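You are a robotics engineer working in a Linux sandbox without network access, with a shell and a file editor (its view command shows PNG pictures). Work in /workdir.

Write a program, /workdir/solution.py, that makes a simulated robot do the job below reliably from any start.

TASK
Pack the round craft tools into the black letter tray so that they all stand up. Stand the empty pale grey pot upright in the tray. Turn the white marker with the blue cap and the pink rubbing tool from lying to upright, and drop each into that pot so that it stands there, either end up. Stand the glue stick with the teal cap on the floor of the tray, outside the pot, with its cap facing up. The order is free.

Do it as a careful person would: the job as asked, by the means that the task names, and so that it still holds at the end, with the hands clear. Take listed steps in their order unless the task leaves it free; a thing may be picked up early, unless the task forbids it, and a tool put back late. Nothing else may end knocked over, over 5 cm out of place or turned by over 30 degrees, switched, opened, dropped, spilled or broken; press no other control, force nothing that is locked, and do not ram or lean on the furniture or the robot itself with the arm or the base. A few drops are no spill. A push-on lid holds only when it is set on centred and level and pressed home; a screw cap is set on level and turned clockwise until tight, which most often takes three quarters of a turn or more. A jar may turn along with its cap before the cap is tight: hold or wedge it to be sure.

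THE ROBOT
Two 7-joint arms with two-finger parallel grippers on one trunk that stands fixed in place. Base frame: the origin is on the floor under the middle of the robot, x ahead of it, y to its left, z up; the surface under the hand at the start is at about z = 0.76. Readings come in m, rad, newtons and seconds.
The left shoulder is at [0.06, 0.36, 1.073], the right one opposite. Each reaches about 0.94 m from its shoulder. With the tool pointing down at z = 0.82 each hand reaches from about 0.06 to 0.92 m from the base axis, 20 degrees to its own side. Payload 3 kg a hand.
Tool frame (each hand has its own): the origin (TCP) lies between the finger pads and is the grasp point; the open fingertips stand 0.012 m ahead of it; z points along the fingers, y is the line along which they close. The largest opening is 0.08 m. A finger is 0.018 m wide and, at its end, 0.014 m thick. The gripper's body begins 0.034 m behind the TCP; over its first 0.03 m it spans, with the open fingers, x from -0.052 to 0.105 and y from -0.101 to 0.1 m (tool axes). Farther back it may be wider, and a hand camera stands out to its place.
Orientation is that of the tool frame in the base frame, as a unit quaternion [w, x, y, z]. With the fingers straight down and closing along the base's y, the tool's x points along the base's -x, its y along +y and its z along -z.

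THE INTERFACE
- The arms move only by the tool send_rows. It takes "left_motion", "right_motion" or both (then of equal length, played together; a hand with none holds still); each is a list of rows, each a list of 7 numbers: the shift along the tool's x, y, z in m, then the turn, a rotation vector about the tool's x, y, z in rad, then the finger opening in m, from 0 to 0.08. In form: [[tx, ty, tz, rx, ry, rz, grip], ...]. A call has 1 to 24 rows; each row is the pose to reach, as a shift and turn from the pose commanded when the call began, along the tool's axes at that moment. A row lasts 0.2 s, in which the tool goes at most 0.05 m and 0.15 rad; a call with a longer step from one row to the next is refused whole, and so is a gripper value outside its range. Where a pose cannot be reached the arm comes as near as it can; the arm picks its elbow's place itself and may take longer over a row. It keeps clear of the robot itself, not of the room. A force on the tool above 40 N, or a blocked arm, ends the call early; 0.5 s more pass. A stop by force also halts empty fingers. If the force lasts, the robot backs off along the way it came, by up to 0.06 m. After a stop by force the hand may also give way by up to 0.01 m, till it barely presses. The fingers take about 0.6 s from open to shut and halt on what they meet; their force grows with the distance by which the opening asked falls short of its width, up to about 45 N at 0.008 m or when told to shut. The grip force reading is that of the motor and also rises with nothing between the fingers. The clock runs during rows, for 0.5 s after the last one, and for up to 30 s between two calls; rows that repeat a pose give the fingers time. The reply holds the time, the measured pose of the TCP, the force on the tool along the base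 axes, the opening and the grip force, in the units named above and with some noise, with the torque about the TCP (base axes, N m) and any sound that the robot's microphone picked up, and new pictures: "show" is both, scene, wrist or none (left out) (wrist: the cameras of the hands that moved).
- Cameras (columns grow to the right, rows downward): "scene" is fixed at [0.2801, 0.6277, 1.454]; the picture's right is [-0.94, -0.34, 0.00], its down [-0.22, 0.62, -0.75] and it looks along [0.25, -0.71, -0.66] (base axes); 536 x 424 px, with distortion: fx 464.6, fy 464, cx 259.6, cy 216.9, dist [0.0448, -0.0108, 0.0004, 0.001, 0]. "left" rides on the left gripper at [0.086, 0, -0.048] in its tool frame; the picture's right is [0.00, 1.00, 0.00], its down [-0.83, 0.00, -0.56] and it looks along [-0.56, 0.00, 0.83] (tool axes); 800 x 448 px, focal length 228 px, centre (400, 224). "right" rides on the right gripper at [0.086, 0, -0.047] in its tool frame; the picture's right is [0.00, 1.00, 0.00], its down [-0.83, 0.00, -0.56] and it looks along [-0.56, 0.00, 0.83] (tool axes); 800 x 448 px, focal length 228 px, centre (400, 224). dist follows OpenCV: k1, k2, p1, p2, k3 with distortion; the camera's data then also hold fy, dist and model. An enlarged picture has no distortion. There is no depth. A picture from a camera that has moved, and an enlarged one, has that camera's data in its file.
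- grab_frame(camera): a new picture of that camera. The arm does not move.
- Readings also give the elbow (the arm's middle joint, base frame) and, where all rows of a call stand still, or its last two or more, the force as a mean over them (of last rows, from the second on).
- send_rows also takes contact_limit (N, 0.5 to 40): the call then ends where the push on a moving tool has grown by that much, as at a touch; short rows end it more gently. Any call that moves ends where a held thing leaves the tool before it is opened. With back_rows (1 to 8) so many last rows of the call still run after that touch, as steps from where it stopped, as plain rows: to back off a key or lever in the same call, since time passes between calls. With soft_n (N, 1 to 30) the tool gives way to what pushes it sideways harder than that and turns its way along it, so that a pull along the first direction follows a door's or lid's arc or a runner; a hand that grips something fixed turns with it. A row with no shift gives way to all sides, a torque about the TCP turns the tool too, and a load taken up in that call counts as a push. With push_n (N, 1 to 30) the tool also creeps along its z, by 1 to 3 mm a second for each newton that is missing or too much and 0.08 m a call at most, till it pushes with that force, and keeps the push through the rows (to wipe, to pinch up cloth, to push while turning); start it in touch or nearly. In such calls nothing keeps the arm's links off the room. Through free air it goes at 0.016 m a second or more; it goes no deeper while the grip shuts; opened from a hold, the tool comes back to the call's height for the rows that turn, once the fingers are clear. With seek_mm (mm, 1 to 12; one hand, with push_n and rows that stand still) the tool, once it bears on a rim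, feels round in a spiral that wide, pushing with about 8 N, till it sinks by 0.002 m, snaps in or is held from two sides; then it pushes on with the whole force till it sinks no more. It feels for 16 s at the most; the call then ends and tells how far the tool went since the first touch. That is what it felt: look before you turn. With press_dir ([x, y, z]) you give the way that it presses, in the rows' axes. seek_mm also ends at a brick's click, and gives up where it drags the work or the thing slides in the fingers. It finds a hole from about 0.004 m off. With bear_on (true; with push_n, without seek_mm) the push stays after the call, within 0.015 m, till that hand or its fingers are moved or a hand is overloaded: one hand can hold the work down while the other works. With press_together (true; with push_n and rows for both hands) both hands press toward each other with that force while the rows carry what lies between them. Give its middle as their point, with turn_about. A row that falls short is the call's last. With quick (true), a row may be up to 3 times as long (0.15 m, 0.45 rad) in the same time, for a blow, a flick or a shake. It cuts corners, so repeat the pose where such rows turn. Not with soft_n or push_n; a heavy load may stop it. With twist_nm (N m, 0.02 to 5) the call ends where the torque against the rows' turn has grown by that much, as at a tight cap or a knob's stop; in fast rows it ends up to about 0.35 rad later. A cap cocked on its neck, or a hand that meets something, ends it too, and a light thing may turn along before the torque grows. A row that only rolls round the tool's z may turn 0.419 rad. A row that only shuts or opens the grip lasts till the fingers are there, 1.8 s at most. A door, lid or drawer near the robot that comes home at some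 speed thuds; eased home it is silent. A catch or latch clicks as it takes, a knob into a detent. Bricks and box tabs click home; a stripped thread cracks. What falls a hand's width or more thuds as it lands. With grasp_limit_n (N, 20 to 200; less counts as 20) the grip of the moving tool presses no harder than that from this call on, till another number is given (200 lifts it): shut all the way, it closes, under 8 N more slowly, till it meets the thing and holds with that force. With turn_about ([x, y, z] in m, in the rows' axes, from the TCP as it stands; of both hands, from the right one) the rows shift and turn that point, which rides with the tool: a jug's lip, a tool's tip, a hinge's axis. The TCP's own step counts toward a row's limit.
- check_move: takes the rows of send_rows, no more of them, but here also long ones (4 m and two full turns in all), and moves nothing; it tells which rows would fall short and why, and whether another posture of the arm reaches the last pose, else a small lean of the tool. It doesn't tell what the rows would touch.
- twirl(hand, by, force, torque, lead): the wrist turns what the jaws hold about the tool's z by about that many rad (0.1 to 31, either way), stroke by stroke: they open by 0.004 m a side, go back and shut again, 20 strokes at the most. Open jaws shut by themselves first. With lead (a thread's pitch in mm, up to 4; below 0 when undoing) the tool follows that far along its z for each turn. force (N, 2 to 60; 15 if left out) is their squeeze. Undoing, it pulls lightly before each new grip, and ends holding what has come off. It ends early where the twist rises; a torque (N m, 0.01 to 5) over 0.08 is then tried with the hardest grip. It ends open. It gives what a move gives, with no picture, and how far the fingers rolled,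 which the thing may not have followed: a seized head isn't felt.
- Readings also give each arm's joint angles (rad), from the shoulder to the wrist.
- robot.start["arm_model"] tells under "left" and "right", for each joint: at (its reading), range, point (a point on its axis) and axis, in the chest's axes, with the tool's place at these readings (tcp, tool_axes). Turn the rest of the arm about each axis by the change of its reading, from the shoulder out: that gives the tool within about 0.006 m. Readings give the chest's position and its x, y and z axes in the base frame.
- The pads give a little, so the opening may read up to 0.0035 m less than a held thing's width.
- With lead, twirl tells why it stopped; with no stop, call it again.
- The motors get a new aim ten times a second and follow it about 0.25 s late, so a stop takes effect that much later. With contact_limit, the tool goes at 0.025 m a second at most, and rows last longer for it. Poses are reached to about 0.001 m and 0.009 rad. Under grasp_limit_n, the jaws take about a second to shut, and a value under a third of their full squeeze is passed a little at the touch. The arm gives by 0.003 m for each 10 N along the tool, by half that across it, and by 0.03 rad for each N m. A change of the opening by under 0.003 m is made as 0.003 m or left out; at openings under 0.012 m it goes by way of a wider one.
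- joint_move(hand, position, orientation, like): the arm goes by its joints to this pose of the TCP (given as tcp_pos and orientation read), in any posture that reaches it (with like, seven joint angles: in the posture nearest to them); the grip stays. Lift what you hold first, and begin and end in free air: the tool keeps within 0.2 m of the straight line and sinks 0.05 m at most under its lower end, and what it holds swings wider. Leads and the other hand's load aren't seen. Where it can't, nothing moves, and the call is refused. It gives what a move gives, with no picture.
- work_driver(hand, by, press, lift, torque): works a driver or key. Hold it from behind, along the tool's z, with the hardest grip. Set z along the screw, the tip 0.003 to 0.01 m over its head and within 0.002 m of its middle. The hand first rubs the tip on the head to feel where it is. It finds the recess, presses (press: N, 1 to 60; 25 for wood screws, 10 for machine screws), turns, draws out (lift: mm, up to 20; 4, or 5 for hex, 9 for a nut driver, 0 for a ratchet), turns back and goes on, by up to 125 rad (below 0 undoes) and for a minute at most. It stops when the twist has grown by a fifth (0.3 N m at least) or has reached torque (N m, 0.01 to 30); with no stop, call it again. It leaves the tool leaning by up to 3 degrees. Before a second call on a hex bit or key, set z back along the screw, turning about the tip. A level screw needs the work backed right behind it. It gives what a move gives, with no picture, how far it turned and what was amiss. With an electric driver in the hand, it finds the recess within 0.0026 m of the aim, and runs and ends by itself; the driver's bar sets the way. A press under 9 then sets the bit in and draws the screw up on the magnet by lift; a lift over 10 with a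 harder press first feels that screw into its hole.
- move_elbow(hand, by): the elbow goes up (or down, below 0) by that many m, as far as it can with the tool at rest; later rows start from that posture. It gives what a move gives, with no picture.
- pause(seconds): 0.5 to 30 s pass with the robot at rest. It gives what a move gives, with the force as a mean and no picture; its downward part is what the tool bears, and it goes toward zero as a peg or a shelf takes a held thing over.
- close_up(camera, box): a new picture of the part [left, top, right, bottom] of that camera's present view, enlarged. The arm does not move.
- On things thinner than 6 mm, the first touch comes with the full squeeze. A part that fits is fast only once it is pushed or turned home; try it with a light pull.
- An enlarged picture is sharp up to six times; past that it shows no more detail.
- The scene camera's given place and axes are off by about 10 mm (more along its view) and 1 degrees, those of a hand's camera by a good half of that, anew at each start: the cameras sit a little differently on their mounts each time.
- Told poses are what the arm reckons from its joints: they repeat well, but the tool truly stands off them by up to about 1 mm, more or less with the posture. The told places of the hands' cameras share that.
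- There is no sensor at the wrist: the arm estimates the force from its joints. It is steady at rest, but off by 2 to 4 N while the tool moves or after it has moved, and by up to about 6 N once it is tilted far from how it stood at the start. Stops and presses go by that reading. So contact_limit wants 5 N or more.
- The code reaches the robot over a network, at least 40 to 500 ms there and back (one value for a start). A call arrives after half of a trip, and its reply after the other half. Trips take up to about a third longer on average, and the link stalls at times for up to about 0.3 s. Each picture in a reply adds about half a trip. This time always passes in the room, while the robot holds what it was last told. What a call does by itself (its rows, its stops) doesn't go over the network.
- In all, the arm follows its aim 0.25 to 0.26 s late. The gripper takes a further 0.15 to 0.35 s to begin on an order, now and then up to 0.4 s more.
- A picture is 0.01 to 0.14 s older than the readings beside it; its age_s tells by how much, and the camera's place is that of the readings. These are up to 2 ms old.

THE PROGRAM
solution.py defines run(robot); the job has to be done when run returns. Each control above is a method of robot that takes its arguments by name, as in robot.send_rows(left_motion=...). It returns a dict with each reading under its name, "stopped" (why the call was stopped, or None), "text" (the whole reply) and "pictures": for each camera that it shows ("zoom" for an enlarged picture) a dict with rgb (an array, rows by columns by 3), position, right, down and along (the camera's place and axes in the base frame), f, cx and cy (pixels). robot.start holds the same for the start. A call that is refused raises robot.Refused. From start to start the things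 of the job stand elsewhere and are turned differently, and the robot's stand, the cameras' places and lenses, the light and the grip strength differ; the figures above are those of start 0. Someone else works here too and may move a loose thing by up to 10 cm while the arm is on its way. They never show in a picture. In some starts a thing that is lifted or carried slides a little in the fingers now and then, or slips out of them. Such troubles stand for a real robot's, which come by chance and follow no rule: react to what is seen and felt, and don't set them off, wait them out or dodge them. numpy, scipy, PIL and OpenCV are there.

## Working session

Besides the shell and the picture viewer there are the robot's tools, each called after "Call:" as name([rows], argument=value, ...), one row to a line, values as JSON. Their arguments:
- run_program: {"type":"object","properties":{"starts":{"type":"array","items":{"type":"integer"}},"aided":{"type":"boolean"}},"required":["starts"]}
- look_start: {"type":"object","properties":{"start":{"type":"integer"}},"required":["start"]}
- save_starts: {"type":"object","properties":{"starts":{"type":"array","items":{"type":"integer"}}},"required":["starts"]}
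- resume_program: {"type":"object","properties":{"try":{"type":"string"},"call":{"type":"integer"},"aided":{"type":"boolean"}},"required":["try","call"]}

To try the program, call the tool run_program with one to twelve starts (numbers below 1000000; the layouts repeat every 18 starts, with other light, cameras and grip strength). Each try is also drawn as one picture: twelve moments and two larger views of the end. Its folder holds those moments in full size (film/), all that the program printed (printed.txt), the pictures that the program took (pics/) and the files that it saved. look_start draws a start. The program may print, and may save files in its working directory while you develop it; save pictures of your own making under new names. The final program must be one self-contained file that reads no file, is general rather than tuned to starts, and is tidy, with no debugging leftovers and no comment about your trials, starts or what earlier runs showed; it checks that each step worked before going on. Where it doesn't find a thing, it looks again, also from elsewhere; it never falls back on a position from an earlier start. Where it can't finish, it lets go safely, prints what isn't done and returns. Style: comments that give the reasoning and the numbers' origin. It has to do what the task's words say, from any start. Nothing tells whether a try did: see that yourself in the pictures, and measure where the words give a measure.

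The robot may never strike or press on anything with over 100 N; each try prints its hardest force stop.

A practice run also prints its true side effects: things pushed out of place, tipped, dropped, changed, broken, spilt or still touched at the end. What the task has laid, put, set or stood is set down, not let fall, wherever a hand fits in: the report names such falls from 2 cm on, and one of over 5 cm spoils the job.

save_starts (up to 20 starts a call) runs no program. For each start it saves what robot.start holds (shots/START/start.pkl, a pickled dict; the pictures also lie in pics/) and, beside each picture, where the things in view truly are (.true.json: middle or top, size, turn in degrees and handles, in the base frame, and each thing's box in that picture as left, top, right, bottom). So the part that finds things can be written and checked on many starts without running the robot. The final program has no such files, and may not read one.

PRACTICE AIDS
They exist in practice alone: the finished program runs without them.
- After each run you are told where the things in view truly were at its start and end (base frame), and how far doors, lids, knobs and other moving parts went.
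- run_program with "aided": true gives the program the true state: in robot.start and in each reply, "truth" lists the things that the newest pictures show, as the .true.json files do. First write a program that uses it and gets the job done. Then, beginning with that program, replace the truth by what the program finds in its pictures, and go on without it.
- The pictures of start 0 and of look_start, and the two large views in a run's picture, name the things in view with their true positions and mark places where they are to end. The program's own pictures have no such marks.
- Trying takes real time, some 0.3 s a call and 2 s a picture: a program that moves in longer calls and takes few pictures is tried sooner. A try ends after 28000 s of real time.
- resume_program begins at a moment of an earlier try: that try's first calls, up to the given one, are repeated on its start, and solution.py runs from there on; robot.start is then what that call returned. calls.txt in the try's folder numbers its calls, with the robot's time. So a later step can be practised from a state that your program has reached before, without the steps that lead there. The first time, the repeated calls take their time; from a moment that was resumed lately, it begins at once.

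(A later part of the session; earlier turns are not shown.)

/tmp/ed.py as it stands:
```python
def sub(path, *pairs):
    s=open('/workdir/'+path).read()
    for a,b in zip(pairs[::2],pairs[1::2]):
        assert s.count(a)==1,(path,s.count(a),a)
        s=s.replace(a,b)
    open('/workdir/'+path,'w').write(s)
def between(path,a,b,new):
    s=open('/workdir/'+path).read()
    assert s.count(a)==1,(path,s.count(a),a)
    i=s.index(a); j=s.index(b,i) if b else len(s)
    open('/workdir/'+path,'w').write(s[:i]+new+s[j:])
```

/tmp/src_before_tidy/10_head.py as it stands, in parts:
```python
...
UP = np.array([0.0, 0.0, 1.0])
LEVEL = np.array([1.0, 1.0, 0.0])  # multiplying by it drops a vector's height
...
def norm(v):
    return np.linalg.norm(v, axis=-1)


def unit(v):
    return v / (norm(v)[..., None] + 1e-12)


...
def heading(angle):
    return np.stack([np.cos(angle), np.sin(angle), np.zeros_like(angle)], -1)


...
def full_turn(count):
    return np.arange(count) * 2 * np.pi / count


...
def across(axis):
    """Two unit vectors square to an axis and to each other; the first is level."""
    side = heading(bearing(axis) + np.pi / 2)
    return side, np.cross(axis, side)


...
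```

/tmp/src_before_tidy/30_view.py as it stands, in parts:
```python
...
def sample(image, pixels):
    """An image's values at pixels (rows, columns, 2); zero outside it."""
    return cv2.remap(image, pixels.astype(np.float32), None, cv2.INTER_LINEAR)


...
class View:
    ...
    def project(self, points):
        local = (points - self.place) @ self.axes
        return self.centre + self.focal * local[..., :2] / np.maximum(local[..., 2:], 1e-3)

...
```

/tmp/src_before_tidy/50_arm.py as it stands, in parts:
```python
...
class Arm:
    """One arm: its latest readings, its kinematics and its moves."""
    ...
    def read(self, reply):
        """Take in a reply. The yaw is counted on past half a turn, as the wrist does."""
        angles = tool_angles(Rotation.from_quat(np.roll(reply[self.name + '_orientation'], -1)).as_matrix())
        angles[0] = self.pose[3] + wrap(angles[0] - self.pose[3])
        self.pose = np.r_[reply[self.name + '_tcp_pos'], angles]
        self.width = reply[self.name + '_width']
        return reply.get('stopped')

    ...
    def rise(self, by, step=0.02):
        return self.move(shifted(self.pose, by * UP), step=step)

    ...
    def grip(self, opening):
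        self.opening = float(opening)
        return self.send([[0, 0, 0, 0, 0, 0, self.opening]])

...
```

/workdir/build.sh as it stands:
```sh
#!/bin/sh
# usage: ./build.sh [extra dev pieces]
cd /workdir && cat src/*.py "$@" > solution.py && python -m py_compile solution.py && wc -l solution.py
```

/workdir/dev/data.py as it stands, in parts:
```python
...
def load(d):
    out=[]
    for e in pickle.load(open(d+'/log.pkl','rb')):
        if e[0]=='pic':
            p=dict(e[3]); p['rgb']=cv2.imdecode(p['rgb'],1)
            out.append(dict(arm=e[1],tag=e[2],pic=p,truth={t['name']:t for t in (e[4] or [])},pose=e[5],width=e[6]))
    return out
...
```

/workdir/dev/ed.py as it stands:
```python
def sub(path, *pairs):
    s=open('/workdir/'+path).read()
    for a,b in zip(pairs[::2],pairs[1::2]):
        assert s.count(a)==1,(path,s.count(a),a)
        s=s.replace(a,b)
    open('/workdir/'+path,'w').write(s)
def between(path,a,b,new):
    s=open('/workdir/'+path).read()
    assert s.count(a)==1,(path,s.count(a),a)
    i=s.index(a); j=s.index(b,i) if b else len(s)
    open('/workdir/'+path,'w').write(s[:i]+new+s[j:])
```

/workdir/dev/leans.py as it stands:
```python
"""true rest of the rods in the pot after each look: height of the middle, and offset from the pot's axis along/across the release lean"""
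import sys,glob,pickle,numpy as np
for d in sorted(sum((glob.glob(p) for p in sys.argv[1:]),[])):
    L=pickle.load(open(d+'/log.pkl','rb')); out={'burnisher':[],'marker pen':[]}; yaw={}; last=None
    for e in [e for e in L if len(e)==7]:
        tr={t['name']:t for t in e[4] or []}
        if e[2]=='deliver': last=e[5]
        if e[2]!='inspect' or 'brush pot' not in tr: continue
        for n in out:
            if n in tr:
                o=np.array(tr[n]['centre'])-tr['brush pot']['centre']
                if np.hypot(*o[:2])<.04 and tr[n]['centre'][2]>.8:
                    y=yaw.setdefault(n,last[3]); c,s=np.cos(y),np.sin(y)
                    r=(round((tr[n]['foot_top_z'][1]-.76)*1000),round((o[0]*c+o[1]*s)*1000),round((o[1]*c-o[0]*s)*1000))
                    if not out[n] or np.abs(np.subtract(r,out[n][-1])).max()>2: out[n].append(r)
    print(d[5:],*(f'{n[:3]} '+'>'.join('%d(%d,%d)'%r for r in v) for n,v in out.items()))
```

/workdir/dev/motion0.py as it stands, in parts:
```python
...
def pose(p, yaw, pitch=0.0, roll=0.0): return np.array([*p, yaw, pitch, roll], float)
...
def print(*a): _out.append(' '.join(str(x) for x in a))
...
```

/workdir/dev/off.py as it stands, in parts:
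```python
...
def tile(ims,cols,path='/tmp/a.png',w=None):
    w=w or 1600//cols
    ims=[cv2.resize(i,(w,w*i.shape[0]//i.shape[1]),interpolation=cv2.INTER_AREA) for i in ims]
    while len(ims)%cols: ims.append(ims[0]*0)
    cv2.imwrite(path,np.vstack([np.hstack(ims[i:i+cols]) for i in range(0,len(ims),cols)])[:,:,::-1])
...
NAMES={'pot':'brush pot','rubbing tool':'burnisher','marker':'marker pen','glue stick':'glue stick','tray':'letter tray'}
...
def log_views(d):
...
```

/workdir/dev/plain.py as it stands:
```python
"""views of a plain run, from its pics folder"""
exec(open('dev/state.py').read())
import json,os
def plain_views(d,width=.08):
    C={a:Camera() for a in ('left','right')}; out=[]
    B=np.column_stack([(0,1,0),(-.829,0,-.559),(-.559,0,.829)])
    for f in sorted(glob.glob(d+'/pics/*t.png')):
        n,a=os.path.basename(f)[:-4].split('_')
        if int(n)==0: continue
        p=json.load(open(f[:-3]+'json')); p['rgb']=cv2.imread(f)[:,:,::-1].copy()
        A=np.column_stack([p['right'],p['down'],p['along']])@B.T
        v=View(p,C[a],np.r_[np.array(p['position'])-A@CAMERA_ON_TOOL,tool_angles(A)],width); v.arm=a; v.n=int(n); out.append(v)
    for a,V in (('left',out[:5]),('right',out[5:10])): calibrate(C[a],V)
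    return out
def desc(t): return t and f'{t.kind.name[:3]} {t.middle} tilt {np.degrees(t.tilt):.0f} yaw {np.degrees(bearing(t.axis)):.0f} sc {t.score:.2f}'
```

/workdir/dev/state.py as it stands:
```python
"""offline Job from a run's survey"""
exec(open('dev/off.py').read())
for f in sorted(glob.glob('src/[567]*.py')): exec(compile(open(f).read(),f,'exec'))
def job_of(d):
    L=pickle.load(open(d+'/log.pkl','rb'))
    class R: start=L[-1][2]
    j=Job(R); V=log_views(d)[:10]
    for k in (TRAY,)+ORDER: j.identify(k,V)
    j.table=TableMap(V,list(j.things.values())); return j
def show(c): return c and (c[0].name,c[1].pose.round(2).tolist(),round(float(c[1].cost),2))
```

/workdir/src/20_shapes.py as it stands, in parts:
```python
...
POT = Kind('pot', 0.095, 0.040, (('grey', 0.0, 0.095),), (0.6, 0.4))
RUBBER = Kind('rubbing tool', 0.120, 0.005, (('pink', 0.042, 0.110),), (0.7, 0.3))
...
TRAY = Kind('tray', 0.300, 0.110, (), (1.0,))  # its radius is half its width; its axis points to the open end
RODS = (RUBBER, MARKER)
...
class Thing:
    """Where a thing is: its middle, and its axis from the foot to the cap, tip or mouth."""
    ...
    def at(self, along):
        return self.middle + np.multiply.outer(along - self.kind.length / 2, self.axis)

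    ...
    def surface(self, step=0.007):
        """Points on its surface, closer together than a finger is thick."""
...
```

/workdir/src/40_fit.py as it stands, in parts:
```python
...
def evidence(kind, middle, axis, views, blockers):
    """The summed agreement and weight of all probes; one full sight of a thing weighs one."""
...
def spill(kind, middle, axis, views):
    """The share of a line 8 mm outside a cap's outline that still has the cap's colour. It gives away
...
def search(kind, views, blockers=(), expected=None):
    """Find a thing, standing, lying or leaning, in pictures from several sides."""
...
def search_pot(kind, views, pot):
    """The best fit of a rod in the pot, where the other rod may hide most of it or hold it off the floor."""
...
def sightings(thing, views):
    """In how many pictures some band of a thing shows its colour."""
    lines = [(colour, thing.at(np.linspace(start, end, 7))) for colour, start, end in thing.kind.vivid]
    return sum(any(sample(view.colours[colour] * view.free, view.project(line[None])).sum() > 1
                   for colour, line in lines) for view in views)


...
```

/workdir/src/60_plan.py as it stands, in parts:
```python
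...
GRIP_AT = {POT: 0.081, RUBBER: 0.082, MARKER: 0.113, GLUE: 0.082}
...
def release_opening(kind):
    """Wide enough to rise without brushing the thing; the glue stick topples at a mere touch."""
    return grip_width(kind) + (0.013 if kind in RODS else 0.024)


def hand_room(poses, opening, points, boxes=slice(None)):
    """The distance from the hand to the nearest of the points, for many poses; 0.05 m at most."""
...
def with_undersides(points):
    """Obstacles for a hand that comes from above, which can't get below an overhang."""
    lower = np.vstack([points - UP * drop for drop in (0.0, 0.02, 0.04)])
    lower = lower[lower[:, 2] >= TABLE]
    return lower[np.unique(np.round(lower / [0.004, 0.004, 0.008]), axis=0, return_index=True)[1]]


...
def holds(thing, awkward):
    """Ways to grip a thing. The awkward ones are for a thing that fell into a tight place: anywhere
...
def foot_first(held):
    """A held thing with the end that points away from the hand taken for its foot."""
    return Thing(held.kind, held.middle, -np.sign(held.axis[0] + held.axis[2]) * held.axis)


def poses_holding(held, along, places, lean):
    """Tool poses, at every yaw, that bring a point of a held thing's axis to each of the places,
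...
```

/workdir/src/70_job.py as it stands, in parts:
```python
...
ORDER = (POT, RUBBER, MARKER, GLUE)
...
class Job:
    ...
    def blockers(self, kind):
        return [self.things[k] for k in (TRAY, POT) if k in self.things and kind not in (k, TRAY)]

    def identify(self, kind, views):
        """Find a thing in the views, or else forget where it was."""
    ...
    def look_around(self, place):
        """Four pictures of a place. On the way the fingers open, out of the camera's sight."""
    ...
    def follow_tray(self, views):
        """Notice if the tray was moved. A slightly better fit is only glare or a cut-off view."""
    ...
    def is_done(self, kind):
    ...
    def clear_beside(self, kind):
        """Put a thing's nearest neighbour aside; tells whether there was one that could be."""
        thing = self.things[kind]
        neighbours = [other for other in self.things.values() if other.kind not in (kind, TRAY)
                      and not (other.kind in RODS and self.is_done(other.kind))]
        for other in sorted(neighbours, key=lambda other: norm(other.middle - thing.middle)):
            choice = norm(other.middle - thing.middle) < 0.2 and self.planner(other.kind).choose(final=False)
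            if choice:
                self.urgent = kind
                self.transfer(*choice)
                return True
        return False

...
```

```bash
cd /workdir && cat > /tmp/e.py <<'E'
exec(open('dev/ed.py').read())
between('src/70_job.py','# Things in plain sight score','class Job:','''# Things in plain sight score 0.5 to 0.8, half hidden ones 0.45; the best decoys, the teal glue gun
# and the blue tape, reach 0.35. One picture alone gives two thirds as much. A place from which the
# thing is gone scores under 0.1.
PLAIN_SIGHT, FOUND, FOUND_IN_ONE, GLIMPSED = 0.5, 0.42, 0.27, 0.17


''')
between('src/70_job.py','    def inspect(self, place, kind=None):','    def follow_tray(','''    def is_shown(self, thing, place, views):
        """Whether the views of a place can tell if a thing is still there: it has to be near, and in
        sight in half of them. What stands in the pot shows only from nearly above."""
        kind, away = thing.kind, norm((thing.middle - place) * LEVEL)
        if kind in RODS and self.is_done(kind):
            return away < 0.08
        weight = evidence(kind, thing.middle, thing.axis, views, self.blockers(kind))[1]
        return away < 0.2 and weight[0] > len(views) / 2

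    def inspect(self, place, kind=None):
        """Look at a place, and bring up to date all that is missing or shown there, and in any case
        the thing `kind`."""
        views = self.look_around(place)
        self.follow_tray(views)
        for other in ORDER:
            if other is kind or other not in self.things or self.is_shown(self.things[other], place, views):
                self.identify(other, views)

''')
E
python /tmp/e.py; ./build.sh dev/trace.py
cat > dev/phantom.py <<'E'
"""in-pot search on pots with and without the rod"""
exec(open('dev/state.py').read())
import sys
out=[]
for d in sys.argv[2:]:
    V=log_views(d); truth={}; cur=[]
    for i,v in enumerate(V):
        truth.update(v.truth)
        cur=cur+[v] if v.tag=='inspect' else []
        if len(cur)<4: continue
        W,tr,cur=cur,truth,[]
        pot=Thing(POT,np.array(tr['brush pot']['centre']),UP)
        if tr['brush pot']['tilt']>5: continue
        for k in RODS:
            c=np.array(tr[NAMES[k.name]]['centre']); f=search_pot(k,W,pot)
            out.append((bool(norm((c-pot.middle)*LEVEL)<.04),d[5:],i,k.name[:3],f.score,sightings(f,W),min(norm((v.place-pot.middle)*LEVEL) for v in W),evidence(k,f.middle,f.axis,W,[pot])[1][0],spill(k,f.middle[None],f.axis[None],W)[0]))
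    pickle.dump(out,open(sys.argv[1],'wb'))
E
export OMP_NUM_THREADS=1 OPENBLAS_NUM_THREADS=1
(timeout 560 python dev/phantom.py /tmp/d1.pkl runs/013_* &
timeout 560 python dev/phantom.py /tmp/d2.pkl runs/014_* runs/015_* ; wait)
cat > /tmp/t.py <<'E'
import pickle,numpy as np
R=pickle.load(open('/tmp/d1.pkl','rb'))+pickle.load(open('/tmp/d2.pkl','rb')); print(len(R),len({r[1] for r in R}))
for k in ('rub','mar'):
    F=[r for r in R if r[3]==k and not r[0]]; print(k,'absent',len(F))
    for r in sorted([r for r in F if r[5]],key=lambda r:-r[4])[:7]: print('  ',*r[1:3],'sc %.2f seen %d near %.2f w %.1f spill %.2f'%r[4:])
    T=[r for r in R if r[3]==k and r[0] and r[6]<.08]; print(k,'present',len(T))
    for r in sorted(T,key=lambda r:r[4])[:5]: print('  ',*r[1:3],'sc %.2f seen %d near %.2f w %.1f spill %.2f'%r[4:])
E
python /tmp/t.py
```

```text
1744 solution.py
474 30
rub absent 88
rub present 117
   015_start86 58 sc 0.24 seen 2 near 0.06 w 3.2 spill 0.02
   015_start91 65 sc 0.26 seen 1 near 0.00 w 3.8 spill 0.02
   015_start91 78 sc 0.28 seen 2 near 0.01 w 3.8 spill 0.00
   014_start78 59 sc 0.29 seen 1 near 0.06 w 2.8 spill 0.00
   015_start91 74 sc 0.30 seen 2 near 0.06 w 3.2 spill 0.00
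mar absent 103
   013_start94 15 sc 0.12 seen 1 near 0.06 w 3.8 spill 0.00
mar present 84
   014_start85 51 sc 0.42 seen 4 near 0.02 w 3.3 spill 0.00
   013_start91 57 sc 0.43 seen 4 near 0.04 w 3.4 spill 0.01
   013_start73 219 sc 0.45 seen 4 near 0.01 w 3.7 spill 0.00
   014_start109 102 sc 0.45 seen 4 near 0.00 w 3.6 spill 0.01
   014_start85 55 sc 0.45 seen 4 near 0.00 w 3.5 spill 0.02
```

```bash
cd /workdir && cat > /tmp/e.py <<'E'
exec(open('dev/ed.py').read())
sub('src/70_job.py','''        neighbours = [other for other in self.things.values() if other.kind not in (kind, TRAY)
                      and not (other.kind in RODS and self.is_done(other.kind))]
''','''        staying = [kind, TRAY] + [rod for rod in RODS if POT not in self.things or self.is_done(rod)]
        neighbours = [other for other in self.things.values() if other.kind not in staying]
''')
E
python /tmp/e.py; ./build.sh dev/trace.py
```

```text
1744 solution.py
```

Call:
run_program(starts=[129,111,132,133,134,135,136,137], aided=true)

```text
start 129: the program ran to its end; ended at 317 s after 163 calls; force stops 0; side effects: none; picture: runs/017_start129/film.png
truly, at the start (base frame, m): brush pot middle [0.465, 0.043, 0.807], turned 100.0 degrees; tray top [0.445, -0.373, 0.764], turned -165.0 degrees; marker pen middle [0.431, 0.364, 0.769], turned 50.0 degrees; burnisher middle [0.769, 0.078, 0.772], turned -140.0 degrees; glue stick middle [0.381, 0.12, 0.808], turned 152.0 degrees; white backing board middle [0.733, 0.268, 0.761], turned -77.0 degrees; bare wood plaque middle [0.71, 0.47, 0.766], turned -87.0 degrees; spent backing paper middle [0.762, 0.234, 0.763], its own corners [[0.734, 0.248, 0.763], [0.732, 0.222, 0.763], [0.79, 0.224, 0.763], [0.792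, 0.24, 0.763]], 100% lying open; glue gun switch middle [0.685, -0.44, 0.792], slid to 0.0 (shut 0.0, open 0.008); printout middle [0.801, 0.304, 0.763], its own corners [[0.741, 0.379, 0.763], [0.744, 0.227, 0.763], [0.86, 0.229, 0.763], [0.857, 0.381, 0.761]], 100% lying open; small leaf transfer middle [0.782, -0.194, 0.76], its own corners [[0.746, -0.189, 0.76], [0.769, -0.205, 0.76], [0.796, -0.204, 0.76], [0.818, -0.186, 0.76]], 100% lying open; glue gun trigger middle [0.72, -0.408, 0.775], slid to -0.0 (shut 0.0, open 0.012); hot glue gun middle [0.72, -0.405, 0.775], turned -90.0 degrees
truly, at the end (base frame, m): brush pot middle [0.426, -0.306, 0.811], turned 83.0 degrees; tray top [0.445, -0.373, 0.764], turned -165.0 degrees; marker pen middle [0.444, -0.315, 0.835], turned -116.0 degrees; burnisher middle [0.411, -0.331, 0.827], turned -108.0 degrees; glue stick middle [0.465, -0.426, 0.812], turned 132.0 degrees
truly, parts that move: glue gun switch slides from 0 (shut) to 8 (open) mm: 0 at the start, 0 to 0 on the way, 0 at the end; glue gun trigger slides from 0 (shut) to 12 (open) mm: -0 at the start, -0 to -0 on the way, -0 at the end; loaded glue stick slides from 0 (shut) to 50 (open) mm: 0 at the start, 0 to 0 on the way, 0 at the end
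All four things stand in the tray.
tries [1, 1, 1, 1] cpu 56 lean [7, 1]

start 111: the program ran to its end; ended at 326 s after 160 calls; force stops 0; side effects: none; picture: runs/017_start111/film.png
truly, at the start (base frame, m): brush pot middle [0.465, 0.043, 0.807], turned 100.0 degrees; tray top [0.445, -0.373, 0.764], turned -165.0 degrees; marker pen middle [0.431, 0.364, 0.769], turned 50.0 degrees; burnisher middle [0.769, 0.078, 0.772], turned -140.0 degrees; glue stick middle [0.381, 0.12, 0.808], turned 152.0 degrees; letter tray middle [0.445, -0.373, 0.792], turned -165.0 degrees; white backing board middle [0.733, 0.268, 0.761], turned -77.0 degrees; spent backing paper middle [0.762, 0.234, 0.763], its own corners [[0.734, 0.248, 0.763], [0.732, 0.222, 0.763], [0.79, 0.225, 0.763], [0.792, 0.241, 0.763]], 100% lying open; printout middle [0.801, 0.304, 0.763], its own corners [[0.741, 0.379, 0.763], [0.744, 0.227, 0.763], [0.86, 0.229, 0.763], [0.857, 0.381, 0.761]], 100% lying open; olive sprig transfer middle [0.79, 0.113, 0.767], its own corners [[0.79, 0.126, 0.767], [0.754, 0.097, 0.767], [0.823, 0.111, 0.767], [0.828, 0.13, 0.767]], 100% lying open
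truly, at the end (base frame, m): brush pot middle [0.421, -0.306, 0.811], turned 83.0 degrees; tray top [0.445, -0.373, 0.764], turned -165.0 degrees; marker pen middle [0.44, -0.312, 0.835], turned -39.0 degrees; burnisher middle [0.407, -0.326, 0.827], turned -141.0 degrees; glue stick middle [0.48, -0.41, 0.812], turned 157.0 degrees; old wood plaque middle [0.7, 0.665, 0.766], turned -94.0 degrees
truly, parts that move: glue gun switch slides from 0 (shut) to 8 (open) mm: 0 at the start, 0 to 0 on the way, 0 at the end; glue gun trigger slides from 0 (shut) to 12 (open) mm: -0 at the start, -0 to -0 on the way, -0 at the end; loaded glue stick slides from 0 (shut) to 50 (open) mm: 0 at the start, 0 to 0 on the way, 0 at the end
All four things stand in the tray.
tries [1, 1, 1, 1] cpu 54 lean [11, 15]

start 132: the program ran to its end; ended at 491 s after 238 calls; force stops 0; side effects: none; picture: runs/017_start132/film.png
truly, at the start (base frame, m): brush pot middle [0.485, 0.033, 0.807], turned -106.0 degrees; tray top [0.415, -0.327, 0.764], turned 149.0 degrees; marker pen middle [0.432, 0.294, 0.769], turned -64.0 degrees; burnisher middle [0.719, 0.128, 0.772], turned -140.0 degrees; glue stick middle [0.307, 0.055, 0.808], turned -90.0 degrees; white backing board middle [0.683, 0.318, 0.761], turned -77.0 degrees; spent backing paper middle [0.712, 0.284, 0.763], its own corners [[0.684, 0.298, 0.763], [0.682, 0.272, 0.763], [0.74, 0.274, 0.763], [0.742, 0.29, 0.763]], 100% lying open; letter tray middle [0.415, -0.327, 0.792], turned 149.0 degrees; olive sprig transfer middle [0.74, 0.163, 0.767], its own corners [[0.74, 0.176, 0.767], [0.704, 0.147, 0.767], [0.774, 0.161, 0.767], [0.778, 0.18, 0.767]], 100% lying open; glue gun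 switch middle [0.635, -0.39, 0.792], slid to 0.0 (shut 0.0, open 0.008); small leaf transfer middle [0.732, -0.144, 0.76], its own corners [[0.696, -0.139, 0.76], [0.719, -0.155, 0.76], [0.746, -0.154, 0.76], [0.768, -0.136, 0.76]], 100% lying open; glue gun trigger middle [0.67, -0.358, 0.775], slid to -0.0 (shut 0.0, open 0.012); hot glue gun middle [0.67, -0.355, 0.775], turned -90.0 degrees; printout middle [0.751, 0.354, 0.763], its own corners [[0.691, 0.429, 0.763], [0.694, 0.277, 0.763], [0.81, 0.279, 0.763], [0.807, 0.431, 0.761]], 100% lying open; silicone glue mat middle [0.675, -0.37, 0.761], turned -88.0 degrees; loaded glue stick middle [0.635, -0.423, 0.776], slid to 0.0 (shut 0.0, open 0.05)
truly, at the end (base frame, m): brush pot middle [0.455, -0.269, 0.811], turned -108.0 degrees; tray top [0.415, -0.327, 0.764], turned 149.0 degrees; marker pen middle [0.461, -0.25, 0.835], turned 90.0 degrees; burnisher middle [0.442, -0.289, 0.827], turned -140.0 degrees; glue stick middle [0.366, -0.332, 0.812], turned -95.0 degrees; bare wood plaque middle [0.66, 0.52, 0.766], turned -87.0 degrees
truly, parts that move: glue gun switch slides from 0 (shut) to 8 (open) mm: 0 at the start, 0 to 0 on the way, 0 at the end; glue gun trigger slides from 0 (shut) to 12 (open) mm: -0 at the start, -0 to -0 on the way, -0 at the end; loaded glue stick slides from 0 (shut) to 50 (open) mm: 0 at the start, 0 to 0 on the way, 0 at the end
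All four things stand in the tray.
tries [1, 1, 4, 1] cpu 68 lean [10, 14]

start 133: the program ran to its end; ended at 326 s after 161 calls; force stops 0; side effects: none; picture: runs/017_start133/film.png
truly, at the start (base frame, m): brush pot middle [0.452, -0.089, 0.807], turned -64.0 degrees; tray top [0.468, -0.356, 0.764], turned -172.0 degrees; marker pen middle [0.494, 0.239, 0.769], turned -55.0 degrees; burnisher middle [0.769, 0.028, 0.772], turned -140.0 degrees; glue stick middle [0.49, 0.069, 0.808], turned -53.0 degrees; white backing board middle [0.733, 0.218, 0.761], turned -77.0 degrees; spent backing paper middle [0.762, 0.184, 0.763], its own corners [[0.734, 0.198, 0.763], [0.732, 0.172, 0.763], [0.79, 0.174, 0.763], [0.792, 0.19, 0.763]], 100% lying open; letter tray middle [0.468, -0.356, 0.792], turned -172.0 degrees; olive sprig transfer middle [0.79, 0.063, 0.767], its own corners [[0.79, 0.076, 0.767], [0.754, 0.047, 0.767], [0.823, 0.061, 0.767], [0.828, 0.08, 0.767]], 100% lying open; printout middle [0.801, 0.254, 0.763], its own corners [[0.741, 0.329, 0.763], [0.744, 0.177, 0.763], [0.86, 0.179, 0.763], [0.857, 0.331, 0.761]], 100% lying open; framed sign middle [0.8, -0.05, 0.767], turned -90.0 degrees
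truly, at the end (base frame, m): brush pot middle [0.465, -0.286, 0.811], turned -65.0 degrees; tray top [0.468, -0.356, 0.764], turned -172.0 degrees; marker pen middle [0.468, -0.307, 0.835], turned -3.0 degrees; burnisher middle [0.459, -0.285, 0.813], turned -166.0 degrees; glue stick middle [0.488, -0.41, 0.812], turned -53.0 degrees
truly, parts that move: glue gun switch slides from 0 (shut) to 8 (open) mm: 0 at the start, 0 to 0 on the way, 0 at the end; glue gun trigger slides from 0 (shut) to 12 (open) mm: -0 at the start, -0 to -0 on the way, -0 at the end; loaded glue stick slides from 0 (shut) to 50 (open) mm: 0 at the start, 0 to 0 on the way, 0 at the end
All four things stand in the tray.
tries [1, 1, 1, 1] cpu 55 lean [32, 2]

start 134: the program ran to its end; ended at 301 s after 163 calls; force stops 0; side effects: none; picture: runs/017_start134/film.png
truly, at the start (base frame, m): brush pot middle [0.569, 0.142, 0.807], turned 8.0 degrees; tray top [0.474, -0.325, 0.764], turned 103.0 degrees; marker pen middle [0.513, 0.295, 0.769], turned -114.0 degrees; burnisher middle [0.769, 0.078, 0.772], turned -140.0 degrees; glue stick middle [0.412, -0.142, 0.808], turned 21.0 degrees; letter tray middle [0.474, -0.325, 0.792], turned 103.0 degrees; glue gun switch middle [0.685, -0.44, 0.792], slid to 0.0 (shut 0.0, open 0.008); hot glue gun middle [0.72, -0.405, 0.775], turned -90.0 degrees; glue gun trigger middle [0.72, -0.408, 0.775], slid to -0.0 (shut 0.0, open 0.012); loaded glue stick middle [0.685, -0.473, 0.776], slid to 0.0 (shut 0.0, open 0.05); silicone glue mat middle [0.725, -0.42, 0.761], turned -88.0 degrees; white backing board middle [0.733, 0.268, 0.761], turned -77.0 degrees; spent backing paper middle [0.762, 0.234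, 0.763], its own corners [[0.734, 0.248, 0.763], [0.732, 0.222, 0.763], [0.79, 0.225, 0.763], [0.792, 0.241, 0.763]], 100% lying open; small leaf transfer middle [0.782, -0.194, 0.76], its own corners [[0.746, -0.188, 0.76], [0.769, -0.205, 0.76], [0.796, -0.204, 0.76], [0.818, -0.186, 0.76]], 100% lying open; olive sprig transfer middle [0.79, 0.113, 0.767], its own corners [[0.79, 0.126, 0.767], [0.754, 0.097, 0.767], [0.823, 0.111, 0.767], [0.828, 0.13, 0.767]], 100% lying open; printout middle [0.801, 0.304, 0.763], its own corners [[0.741, 0.379, 0.763], [0.744, 0.227, 0.763], [0.86, 0.229, 0.763], [0.857, 0.381, 0.761]], 100% lying open
truly, at the end (base frame, m): brush pot middle [0.546, -0.32, 0.811], turned 4.0 degrees; tray top [0.474, -0.325, 0.764], turned 103.0 degrees; marker pen middle [0.564, -0.31, 0.835], turned -175.0 degrees; burnisher middle [0.547, -0.343, 0.825], turned -96.0 degrees; glue stick middle [0.42, -0.325, 0.812], turned 20.0 degrees
truly, parts that move: glue gun switch slides from 0 (shut) to 8 (open) mm: 0 at the start, 0 to 0 on the way, 0 at the end; glue gun trigger slides from 0 (shut) to 12 (open) mm: -0 at the start, -0 to -0 on the way, -0 at the end; loaded glue stick slides from 0 (shut) to 50 (open) mm: 0 at the start, 0 to 0 on the way, 0 at the end
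All four things stand in the tray.
tries [1, 1, 1, 1] cpu 54 lean [12, 15]

start 135: the program ran to its end; ended at 426 s after 212 calls; force stops 0; side effects: none; picture: runs/017_start135/film.png
truly, at the start (base frame, m): brush pot middle [0.399, -0.061, 0.807], turned 40.0 degrees; tray top [0.449, -0.316, 0.764], turned 90.0 degrees; marker pen middle [0.449, 0.042, 0.769], turned 161.0 degrees; burnisher middle [0.769, 0.028, 0.772], turned -140.0 degrees; glue stick middle [0.368, 0.128, 0.808], turned 58.0 degrees; letter tray middle [0.449, -0.316, 0.792], turned 90.0 degrees; white backing board middle [0.733, 0.218, 0.761], turned -77.0 degrees; spent backing paper middle [0.762, 0.184, 0.763], its own corners [[0.734, 0.198, 0.763], [0.732, 0.172, 0.763], [0.79, 0.175, 0.763], [0.792, 0.191, 0.763]], 100% lying open; glue gun switch middle [0.685, -0.49, 0.792], slid to 0.0 (shut 0.0, open 0.008); olive sprig transfer middle [0.79, 0.063, 0.767], its own corners [[0.79, 0.076, 0.767], [0.754, 0.047, 0.767], [0.823, 0.061, 0.767], [0.828, 0.08, 0.767]], 100% lying open; hot glue gun middle [0.72, -0.455, 0.775], turned -90.0 degrees; glue gun trigger middle [0.72, -0.458, 0.775], slid to -0.0 (shut 0.0, open 0.012); printout middle [0.801, 0.254, 0.763], its own corners [[0.741, 0.329, 0.763], [0.744, 0.177, 0.763], [0.86, 0.179, 0.763], [0.857, 0.331, 0.761]], 100% lying open; loaded glue stick middle [0.685, -0.523, 0.776], slid to 0.0 (shut 0.0, open 0.05); small leaf transfer middle [0.782, -0.244, 0.76], its own corners [[0.746, -0.238, 0.76], [0.769, -0.255, 0.76], [0.796, -0.254, 0.76], [0.818, -0.236, 0.76]], 100% lying open; silicone glue mat middle [0.725, -0.47, 0.761], turned -88.0 degrees
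truly, at the end (base frame, m): brush pot middle [0.424, -0.29, 0.811], turned 39.0 degrees; tray top [0.449, -0.316, 0.764], turned 90.0 degrees; marker pen middle [0.404, -0.276, 0.836], turned -43.0 degrees; burnisher middle [0.426, -0.266, 0.825], turned 89.0 degrees; glue stick middle [0.533, -0.286, 0.812], turned 58.0 degrees; old wood plaque middle [0.7, 0.615, 0.766], turned -94.0 degrees
truly, parts that move: glue gun switch slides from 0 (shut) to 8 (open) mm: 0 at the start, 0 to 0 on the way, 0 at the end; glue gun trigger slides from 0 (shut) to 12 (open) mm: -0 at the start, -0 to -0 on the way, -0 at the end; loaded glue stick slides from 0 (shut) to 50 (open) mm: 0 at the start, 0 to 0 on the way, 0 at the end
All four things stand in the tray.
tries [1, 3, 1, 1] cpu 71 lean [13, 7]

start 136: the program ran to its end; ended at 327 s after 185 calls; force stops 0; side effects: none; picture: runs/017_start136/film.png
truly, at the start (base frame, m): brush pot middle [0.442, 0.016, 0.807], turned -3.0 degrees; tray top [0.45, -0.269, 0.764], turned 8.0 degrees; marker pen middle [0.463, 0.132, 0.769], turned -8.0 degrees; burnisher middle [0.769, 0.078, 0.772], turned -140.0 degrees; glue stick middle [0.366, 0.057, 0.808], turned 60.0 degrees; letter tray middle [0.45, -0.269, 0.792], turned 8.0 degrees; white backing board middle [0.733, 0.268, 0.761], turned -77.0 degrees; glue gun switch middle [0.685, -0.44, 0.792], slid to 0.0 (shut 0.0, open 0.008); spent backing paper middle [0.762, 0.234, 0.763], its own corners [[0.734, 0.248, 0.763], [0.732, 0.222, 0.763], [0.79, 0.225, 0.763], [0.792, 0.241, 0.763]], 100% lying open; glue gun trigger middle [0.72, -0.408, 0.775], slid to -0.0 (shut 0.0, open 0.012)
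truly, at the end (base frame, m): brush pot middle [0.48, -0.193, 0.811], turned 0.0 degrees; tray top [0.45, -0.269, 0.764], turned 8.0 degrees; marker pen middle [0.489, -0.175, 0.835], turned 154.0 degrees; burnisher middle [0.464, -0.208, 0.827], turned -156.0 degrees; glue stick middle [0.489, -0.31, 0.812], turned 40.0 degrees; old wood plaque middle [0.7, 0.665, 0.766], turned -94.0 degrees
truly, parts that move: glue gun switch slides from 0 (shut) to 8 (open) mm: 0 at the start, 0 to 0 on the way, 0 at the end; glue gun trigger slides from 0 (shut) to 12 (open) mm: -0 at the start, -0 to -0 on the way, -0 at the end; loaded glue stick slides from 0 (shut) to 50 (open) mm: 0 at the start, 0 to 0 on the way, 0 at the end
All four things stand in the tray.
tries [1, 2, 1, 1] cpu 57 lean [14, 0]

start 137: the program ran to its end; ended at 308 s after 166 calls; force stops 0; side effects: none; picture: runs/017_start137/film.png
truly, at the start (base frame, m): brush pot middle [0.63, 0.012, 0.807], turned 176.0 degrees; tray top [0.523, -0.246, 0.764], turned -30.0 degrees; marker pen middle [0.574, 0.181, 0.769], turned -140.0 degrees; burnisher middle [0.819, 0.128, 0.772], turned -140.0 degrees; glue stick middle [0.487, 0.008, 0.808], turned -75.0 degrees; letter tray middle [0.523, -0.246, 0.792], turned -30.0 degrees; glue gun switch middle [0.735, -0.39, 0.792], slid to 0.0 (shut 0.0, open 0.008); hot glue gun middle [0.77, -0.355, 0.775], turned -90.0 degrees; glue gun trigger middle [0.77, -0.358, 0.775], slid to -0.0 (shut 0.0, open 0.012); loaded glue stick middle [0.735, -0.423, 0.776], slid to 0.0 (shut 0.0, open 0.05); white backing board middle [0.783, 0.318, 0.761], turned -77.0 degrees; silicone glue mat middle [0.775, -0.37, 0.761], turned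 -88.0 degrees; spent backing paper middle [0.812, 0.284, 0.763], its own corners [[0.784, 0.298, 0.763], [0.782, 0.272, 0.763], [0.84, 0.274, 0.763], [0.842, 0.29, 0.763]], 100% lying open; printout middle [0.851, 0.354, 0.763], its own corners [[0.791, 0.429, 0.763], [0.794, 0.277, 0.763], [0.91, 0.279, 0.763], [0.907, 0.431, 0.761]], 100% lying open
truly, at the end (base frame, m): brush pot middle [0.544, -0.17, 0.811], turned 179.0 degrees; tray top [0.523, -0.246, 0.764], turned -30.0 degrees; marker pen middle [0.522, -0.172, 0.835], turned -117.0 degrees; burnisher middle [0.536, -0.189, 0.825], turned -128.0 degrees; glue stick middle [0.485, -0.285, 0.812], turned -75.0 degrees
truly, parts that move: glue gun switch slides from 0 (shut) to 8 (open) mm: 0 at the start, 0 to 0 on the way, 0 at the end; glue gun trigger slides from 0 (shut) to 12 (open) mm: -0 at the start, -0 to -0 on the way, -0 at the end; loaded glue stick slides from 0 (shut) to 50 (open) mm: 0 at the start, 0 to 0 on the way, 0 at the end
All four things stand in the tray.
tries [1, 1, 1, 1] cpu 62 lean [15, 16]
```

```bash
cd /workdir && python dev/leans.py 'runs/017*'; grep -A14 "CHOOSE rubbing" runs/017_start133/out.txt | cut -c1-170 | head -13; sed -n 74,90p runs/017_start133/calls.txt | tr '\n' ';'; python - <<'E'
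import pickle
L=pickle.load(open('/workdir/runs/017_start133/log.pkl','rb'))
print([t for t in L[23][4] if t['name']=='burnisher'])
E
```

```text
017_start111 bur 127(24,4) mar 143(20,-1)
017_start129 bur 128(28,7) mar 143(-1,20)
017_start132 bur 128(23,5) mar 143(19,-6)
017_start133 bur 108(4,-5) mar 143(3,-21)
017_start134 bur 126(22,7) mar 143(20,5)
017_start135 bur 126(16,-18) mar 142(19,4)>144(24,4)
017_start136 bur 127(21,5) mar 143(1,-20)
017_start137 bur 125(20,6) mar 143(17,-14)
 118.0 CHOOSE rubbing tool 0.4 s ('left', array([ 0.751,  0.019,  0.781, -2.445,  0.707, -0.   ]), 0.034, 0.2)
 128.2   #19 track rub [0.767 0.032 0.771] tilt 85 yaw -141 sc 0.63 ERR [-2  4 -1] tilt 3 z [0.764, 0.78] was 0.89/1.00
 132.5   #20 track rub [0.767 0.032 0.771] tilt 85 yaw -141 sc 0.62 ERR [-2  4 -1] tilt 3 z [0.764, 0.78] was 0.93/1.00
 135.4   #21 track rub [0.767 0.032 0.771] tilt 85 yaw -141 sc 0.59 ERR [-2  4 -1] tilt 3 z [0.764, 0.78] was 0.88/1.00
 139.0   grip 0.0101 None
 140.6   #22 inhand d [ 0. -0.  0.] 0.0 rub [0.767 0.032 0.801] tilt 86 yaw -141 sc 0.50 ERR [-2  5 -1] tilt 3 z [0.794, 0.81]
 140.6   carry 33 top 0.968 goal [ 0.463 -0.291  0.863 -2.356 -0.61   0.   ]
 149.5   #23 inhand d [-0.  0. -0.] 0.0 rub [ 0.459 -0.295  0.944] tilt 10 yaw -136 sc 0.47 ERR [-4  2 -3] tilt 79 z [0.887, 1.008]
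 149.5   #23 track pot [ 0.466 -0.285  0.812] tilt 0 yaw 0 sc 0.53 ERR [1 1 1] tilt 0 z [0.764, 0.859] was 0.48/0.77
 158.3   lower True 0.5
 177.8   #27 search pot [ 0.467 -0.287  0.812] tilt 0 yaw 0 sc 0.74 ERR [ 2 -1  1] tilt 0 z [0.764, 0.859] seen 2
 177.8   #27 search rub [ 0.467 -0.286  0.815] tilt 40 yaw -166 sc 0.69 ERR [ 8 -1  2] tilt 100 z [0.758, 0.868] seen 4
 177.8   #27 potsearch rub [ 0.464 -0.286  0.817] tilt 34 yaw -162 sc 0.64 ERR [ 5 -1  4] tilt 100 z [0.758, 0.868] seen 4
74 158.3 s send_rows;75 159.4 s send_rows;76 161.2 s send_rows;77 162.7 s send_rows;78 165.9 s joint_move;79 169.1 s joint_move;80 170.1 s send_rows;81 170.4 s grab_frame;82 172.7 s send_rows;83 172.9 s grab_frame;84 175.8 s send_rows;85 176.1 s grab_frame;86 177.8 s send_rows;87 178.1 s grab_frame;88 182.1 s send_rows;89 185.4 s joint_move;90 186.8 s send_rows;[{'name': 'burnisher', 'centre': [0.463, -0.297, 0.947], 'size': [0.12, 0.021, 0.01], 'yaw': -135.0, 'tilt': 79, 'foot_top_z': [0.887, 1.008]}]
```

```bash
cd /workdir && cat > dev/rel.py <<'E'


def run(robot):
    arm = Arm(robot, 'left'); arm.opening = 0.0
    def tell(tag):
        o = robot.grab_frame(camera='left'); T = {t['name']: t for t in o['truth']}
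        b = T.get('burnisher'); h = heading(arm.pose[3]); s = heading(arm.pose[3] + np.pi / 2)
        if b:
            d = np.array(b['centre']) - T['brush pot']['centre']
            print(tag, round(d @ h * 1000), round(d @ s * 1000), b['foot_top_z'], end=' | ')
    tell('held')
    arm.grip(release_opening(RUBBER)); tell('open'); robot.pause(seconds=1); tell('wait')
    for i in range(2):
        arm.rise(0.025, step=0.012); tell('up')
E
./build.sh dev/rel.py
```

```text
1689 solution.py
```

Call:
resume_program(try="017_start133", call=74, aided=true)

```text
start 133: the program ran to its end; ended at 166 s after 9 calls; force stops 0; side effects: none; picture: runs/018_start133/film.png
truly, at the start (base frame, m): brush pot middle [0.452, -0.089, 0.807], turned -64.0 degrees; tray top [0.468, -0.356, 0.764], turned -172.0 degrees; marker pen middle [0.494, 0.239, 0.769], turned -55.0 degrees; burnisher middle [0.769, 0.028, 0.772], turned -140.0 degrees; glue stick middle [0.49, 0.069, 0.808], turned -53.0 degrees; white backing board middle [0.733, 0.218, 0.761], turned -77.0 degrees; spent backing paper middle [0.762, 0.184, 0.763], its own corners [[0.734, 0.198, 0.763], [0.732, 0.172, 0.763], [0.79, 0.174, 0.763], [0.792, 0.19, 0.763]], 100% lying open; letter tray middle [0.468, -0.356, 0.792], turned -172.0 degrees; olive sprig transfer middle [0.79, 0.063, 0.767], its own corners [[0.79, 0.076, 0.767], [0.754, 0.047, 0.767], [0.823, 0.061, 0.767], [0.828, 0.08, 0.767]], 100% lying open; printout middle [0.801, 0.254, 0.763], its own corners [[0.741, 0.329, 0.763], [0.744, 0.177, 0.763], [0.86, 0.179, 0.763], [0.857, 0.331, 0.761]], 100% lying open; framed sign middle [0.8, -0.05, 0.767], turned -90.0 degrees
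truly, at the end (base frame, m): brush pot middle [0.465, -0.286, 0.811], turned -65.0 degrees; tray top [0.468, -0.356, 0.764], turned -172.0 degrees; marker pen middle [0.494, 0.239, 0.769], turned -55.0 degrees; burnisher middle [0.445, -0.288, 0.824], turned -179.0 degrees; glue stick middle [0.49, 0.069, 0.808], turned -53.0 degrees; letter tray middle [0.468, -0.356, 0.792], turned -172.0 degrees; glue gun switch middle [0.685, -0.49, 0.792], slid to 0.0 (shut 0.0, open 0.008); hot glue gun middle [0.72, -0.455, 0.775], turned -90.0 degrees; glue gun trigger middle [0.72, -0.458, 0.775], slid to -0.0 (shut 0.0, open 0.012); loaded glue stick middle [0.685, -0.523, 0.776], slid to 0.0 (shut 0.0, open 0.05); silicone glue mat middle [0.725, -0.47, 0.761], turned -88.0 degrees; small leaf transfer middle [0.782, -0.244, 0.76], its own corners [[0.746, -0.239, 0.76], [0.769, -0.255, 0.76], [0.796, -0.254, 0.76], [0.818, -0.236, 0.76]], 100% lying open; large leaf transfer middle [0.836, -0.265, 0.76], its own corners [[0.819, -0.24, 0.76], [0.804, -0.265, 0.76], [0.851, -0.292, 0.76], [0.87, -0.267, 0.76]], 100% lying open; framed sign middle [0.8, -0.05, 0.767], turned -90.0 degrees; wooden heart middle [0.872, -0.351, 0.762], turned -70.0 degrees
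truly, parts that move: glue gun switch slides from 0 (shut) to 8 (open) mm: 0 at the start, 0 to 0 on the way, 0 at the end; glue gun trigger slides from 0 (shut) to 12 (open) mm: -0 at the start, -0 to -0 on the way, -0 at the end; loaded glue stick slides from 0 (shut) to 50 (open) mm: 0 at the start, 0 to 0 on the way, 0 at the end
held 9 7 [0.781, 0.902] | open 15 -13 [0.763, 0.884] | wait 15 -13 [0.763, 0.884] | up 15 -13 [0.763, 0.884] | up 15 -13 [0.763, 0.884] |
```

```bash
cd /workdir && cat > /tmp/t.py <<'E'
exec(open('dev/state.py').read())
V=log_views('runs/017_start133'); r=search(RUBBER,V[:10]+V[19:22]); print(r.middle,r.axis,r.at(.09))
h=unit(r.axis*LEVEL); s=across(r.axis)[0]; ims=[]
S,Y=np.meshgrid(np.arange(.05,.15,.0004),np.arange(-.05,.05,.0004),indexing='ij')
for z in (.766,.770,.774):
  for v in (V[1],V[4],V[19],V[20]):
    G=(r.at(0.0)+S[...,None]*h+Y[...,None]*s)*LEVEL+z*UP
    im=np.clip(sample(v.rgb.astype(np.float32),v.project(G))*1.2,0,255).astype(np.uint8)
    px=lambda s_,y_:(int((y_+.05)/.0004),int((s_-.05)/.0004))
    for g,o,c in ((.082,.017,(0,255,0)),(.090,.010,(255,255,0))):
        for sg in (1,-1): cv2.line(im,px(g,sg*o),px(g,sg*(o+.014)),c,1)
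    ims.append(im)
tile(ims,4,w=250)
E
python /tmp/t.py; grep -h -A7 "CHOOSE rubbing" runs/01[347]*/out.txt | grep STOP | cut -c1-200 | sed 's/stopped in row//; s/the force on the tool//' | head -12
```

```text
[0.767 0.032 0.771] [-0.773 -0.628  0.086] [0.744 0.013 0.773]
 562.0   STOP  6 (left hand):  changed by as much short by [-0.     0.     0.002  0.001  0.001  0.002] {'step': 0.0015, 'contact_limit': 6} [1.4, 1.0, 1.5] 
 935.4   STOP  6 (left hand):  changed by as much short by [ 0.    -0.     0.001  0.001 -0.001  0.002] {'step': 0.0015, 'contact_limit': 6} [1.1, -0.3, 2.7] 
 129.6   STOP  4 (left hand): the held thing left the tool; the comman short by [ 0. -0.  0.  0.  0.  0.] {'step': 0.01} [1.3, -1.1, 0.4] 
 181.7   STOP  4 (right hand): the held thing left the tool; the comma short by [ 0.027  0.21  -0.16   0.007  1.386  0.004] {'step': 0.035} [-1.3, -0.5, 1.1] 
 146.2   STOP  17 (left hand): the held thing left the tool; the comma short by [ 0.065  0.158 -0.125  0.048  1.301  0.001] {'step': 0.035} [-0.9, 0.5, 0.8] 
 311.9   STOP  6 (right hand):  changed by as muc short by [0.    0.    0.002 0.006 0.001 0.006] {'step': 0.0015, 'contact_limit': 6} [0.7, 0.1, 2.3] 
 131.7   STOP  10 (left hand): the held thing left the tool; the comma short by [ 0.115  0.192 -0.158  0.097  1.331  0.003] {'step': 0.035} [-0.8, -1.9, -0.4] 
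```

View /tmp/a.png

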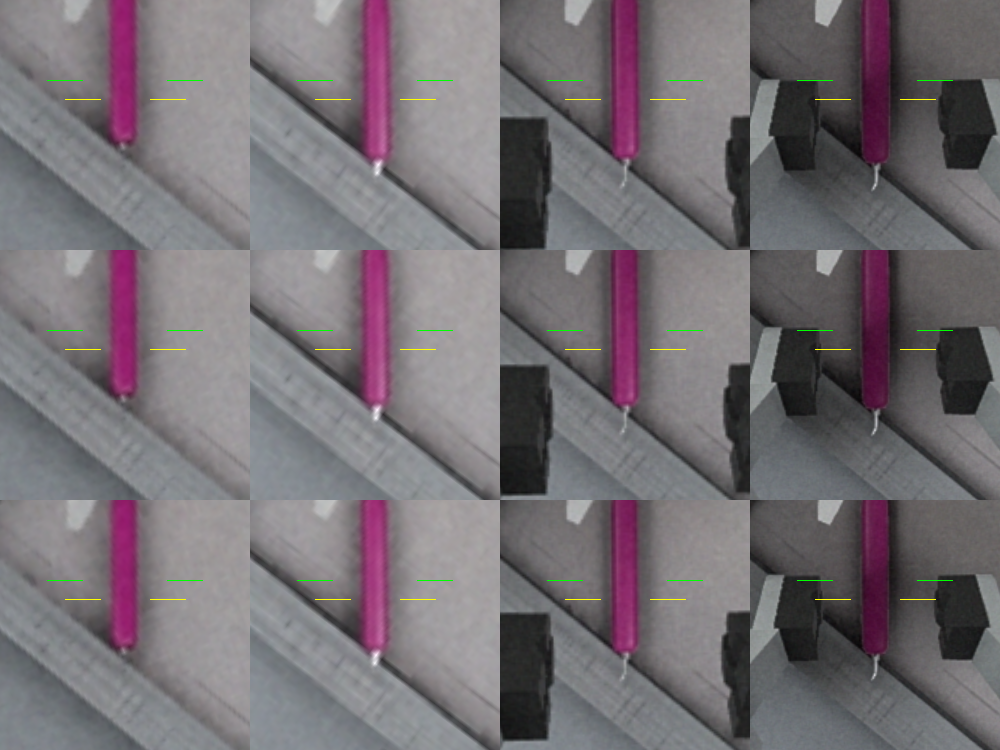

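```bash
cd /workdir && cat > /tmp/t.py <<'E'
exec(open('dev/state.py').read())
pot=Thing(POT,np.array([.5,-.2,.8115]),UP); P=with_undersides(pot.surface()); 
ring=heading(full_turn(200)); Q=np.vstack([pot.middle*LEVEL+ring*r+z*UP for r in (.036,.038,.04) for z in np.arange(.859,.83,-.002)])
r=Thing(RUBBER,np.array([.767,.032,.771]),unit(np.array([-.773,-.628,.086])))
for g in (.082,.087):
  GRIP_AT[RUBBER]=g
  for h in holds(r,False):
    held=foot_first(h.held); print('grip',g,'cost',round(h.cost,2),'at',round(.06-held.middle@held.axis,4))
    for ahead,lean in ((.005,.175),(.002,.175),(.005,.14)):
      for o in (.023,.018):
        row=[]
        for drop in (.002,.005,.008,.012):
            p=poses_holding(held,0.0,pot.at(.004+drop)[None]+[ahead,0,0],lean)[0][16:17]
            row.append('%.1f/%.1f'%(hand_room(p,o,Q)[0]*1000,hand_room(p,o,P)[0]*1000))
        print('   ',ahead,lean,o,*row)
E
python /tmp/t.py
```

```text
grip 0.082 cost 0.05 at 0.0828
    0.005 0.175 0.023 0.4/4.5 0.3/4.3 0.4/5.9 0.9/8.1
    0.005 0.175 0.018 1.2/6.1 1.8/6.0 1.9/7.2 2.3/9.6
    0.002 0.175 0.023 0.6/6.0 1.4/6.2 1.9/7.4 2.5/9.6
    0.002 0.175 0.018 1.2/8.2 3.7/8.1 4.0/9.0 4.2/11.2
    0.005 0.14 0.023 0.4/6.0 1.2/6.2 1.9/7.7 2.8/9.8
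    0.005 0.14 0.018 0.6/7.6 3.5/8.1 3.8/9.2 4.3/11.4
grip 0.082 cost 0.2 at 0.0828
    0.005 0.175 0.023 0.8/5.4 0.7/4.6 0.8/5.1 0.8/7.5
    0.005 0.175 0.018 2.2/6.8 2.2/6.2 2.2/6.5 2.2/8.7
    0.002 0.175 0.023 1.4/6.3 1.9/6.5 2.3/6.8 2.5/8.9
    0.002 0.175 0.018 3.7/8.7 4.2/8.4 4.3/8.6 4.3/10.4
    0.005 0.14 0.023 1.3/6.3 1.8/6.3 2.2/6.9 2.3/9.2
    0.005 0.14 0.018 3.6/8.7 4.2/8.2 4.1/8.7 4.1/10.7
grip 0.087 cost 0.05 at 0.0878
    0.005 0.175 0.023 0.0/4.6 0.0/6.4 1.0/8.2 3.3/10.4
    0.005 0.175 0.018 1.1/6.1 1.3/7.8 2.4/9.7 4.8/12.0
    0.002 0.175 0.023 1.6/6.3 1.7/8.0 2.6/9.7 4.8/11.8
    0.002 0.175 0.018 3.3/7.9 3.4/9.5 4.0/11.3 6.4/13.5
    0.005 0.14 0.023 1.8/6.7 1.6/8.4 2.9/9.9 5.0/11.8
    0.005 0.14 0.018 3.4/8.2 3.3/9.9 4.4/11.6 6.7/13.7
grip 0.087 cost 0.2 at 0.0878
    0.005 0.175 0.023 0.1/4.0 0.2/5.6 0.1/7.7 2.9/10.4
    0.005 0.175 0.018 1.5/5.8 1.7/7.0 1.5/8.9 4.2/11.8
    0.002 0.175 0.023 1.9/5.9 2.0/7.1 1.9/9.1 4.3/11.8
    0.002 0.175 0.018 3.7/7.8 3.7/8.7 3.7/10.5 5.7/13.2
    0.005 0.14 0.023 2.1/6.1 1.8/7.5 2.1/9.5 4.6/11.9
    0.005 0.14 0.018 3.7/7.9 3.6/9.0 3.7/10.9 6.0/13.5
```

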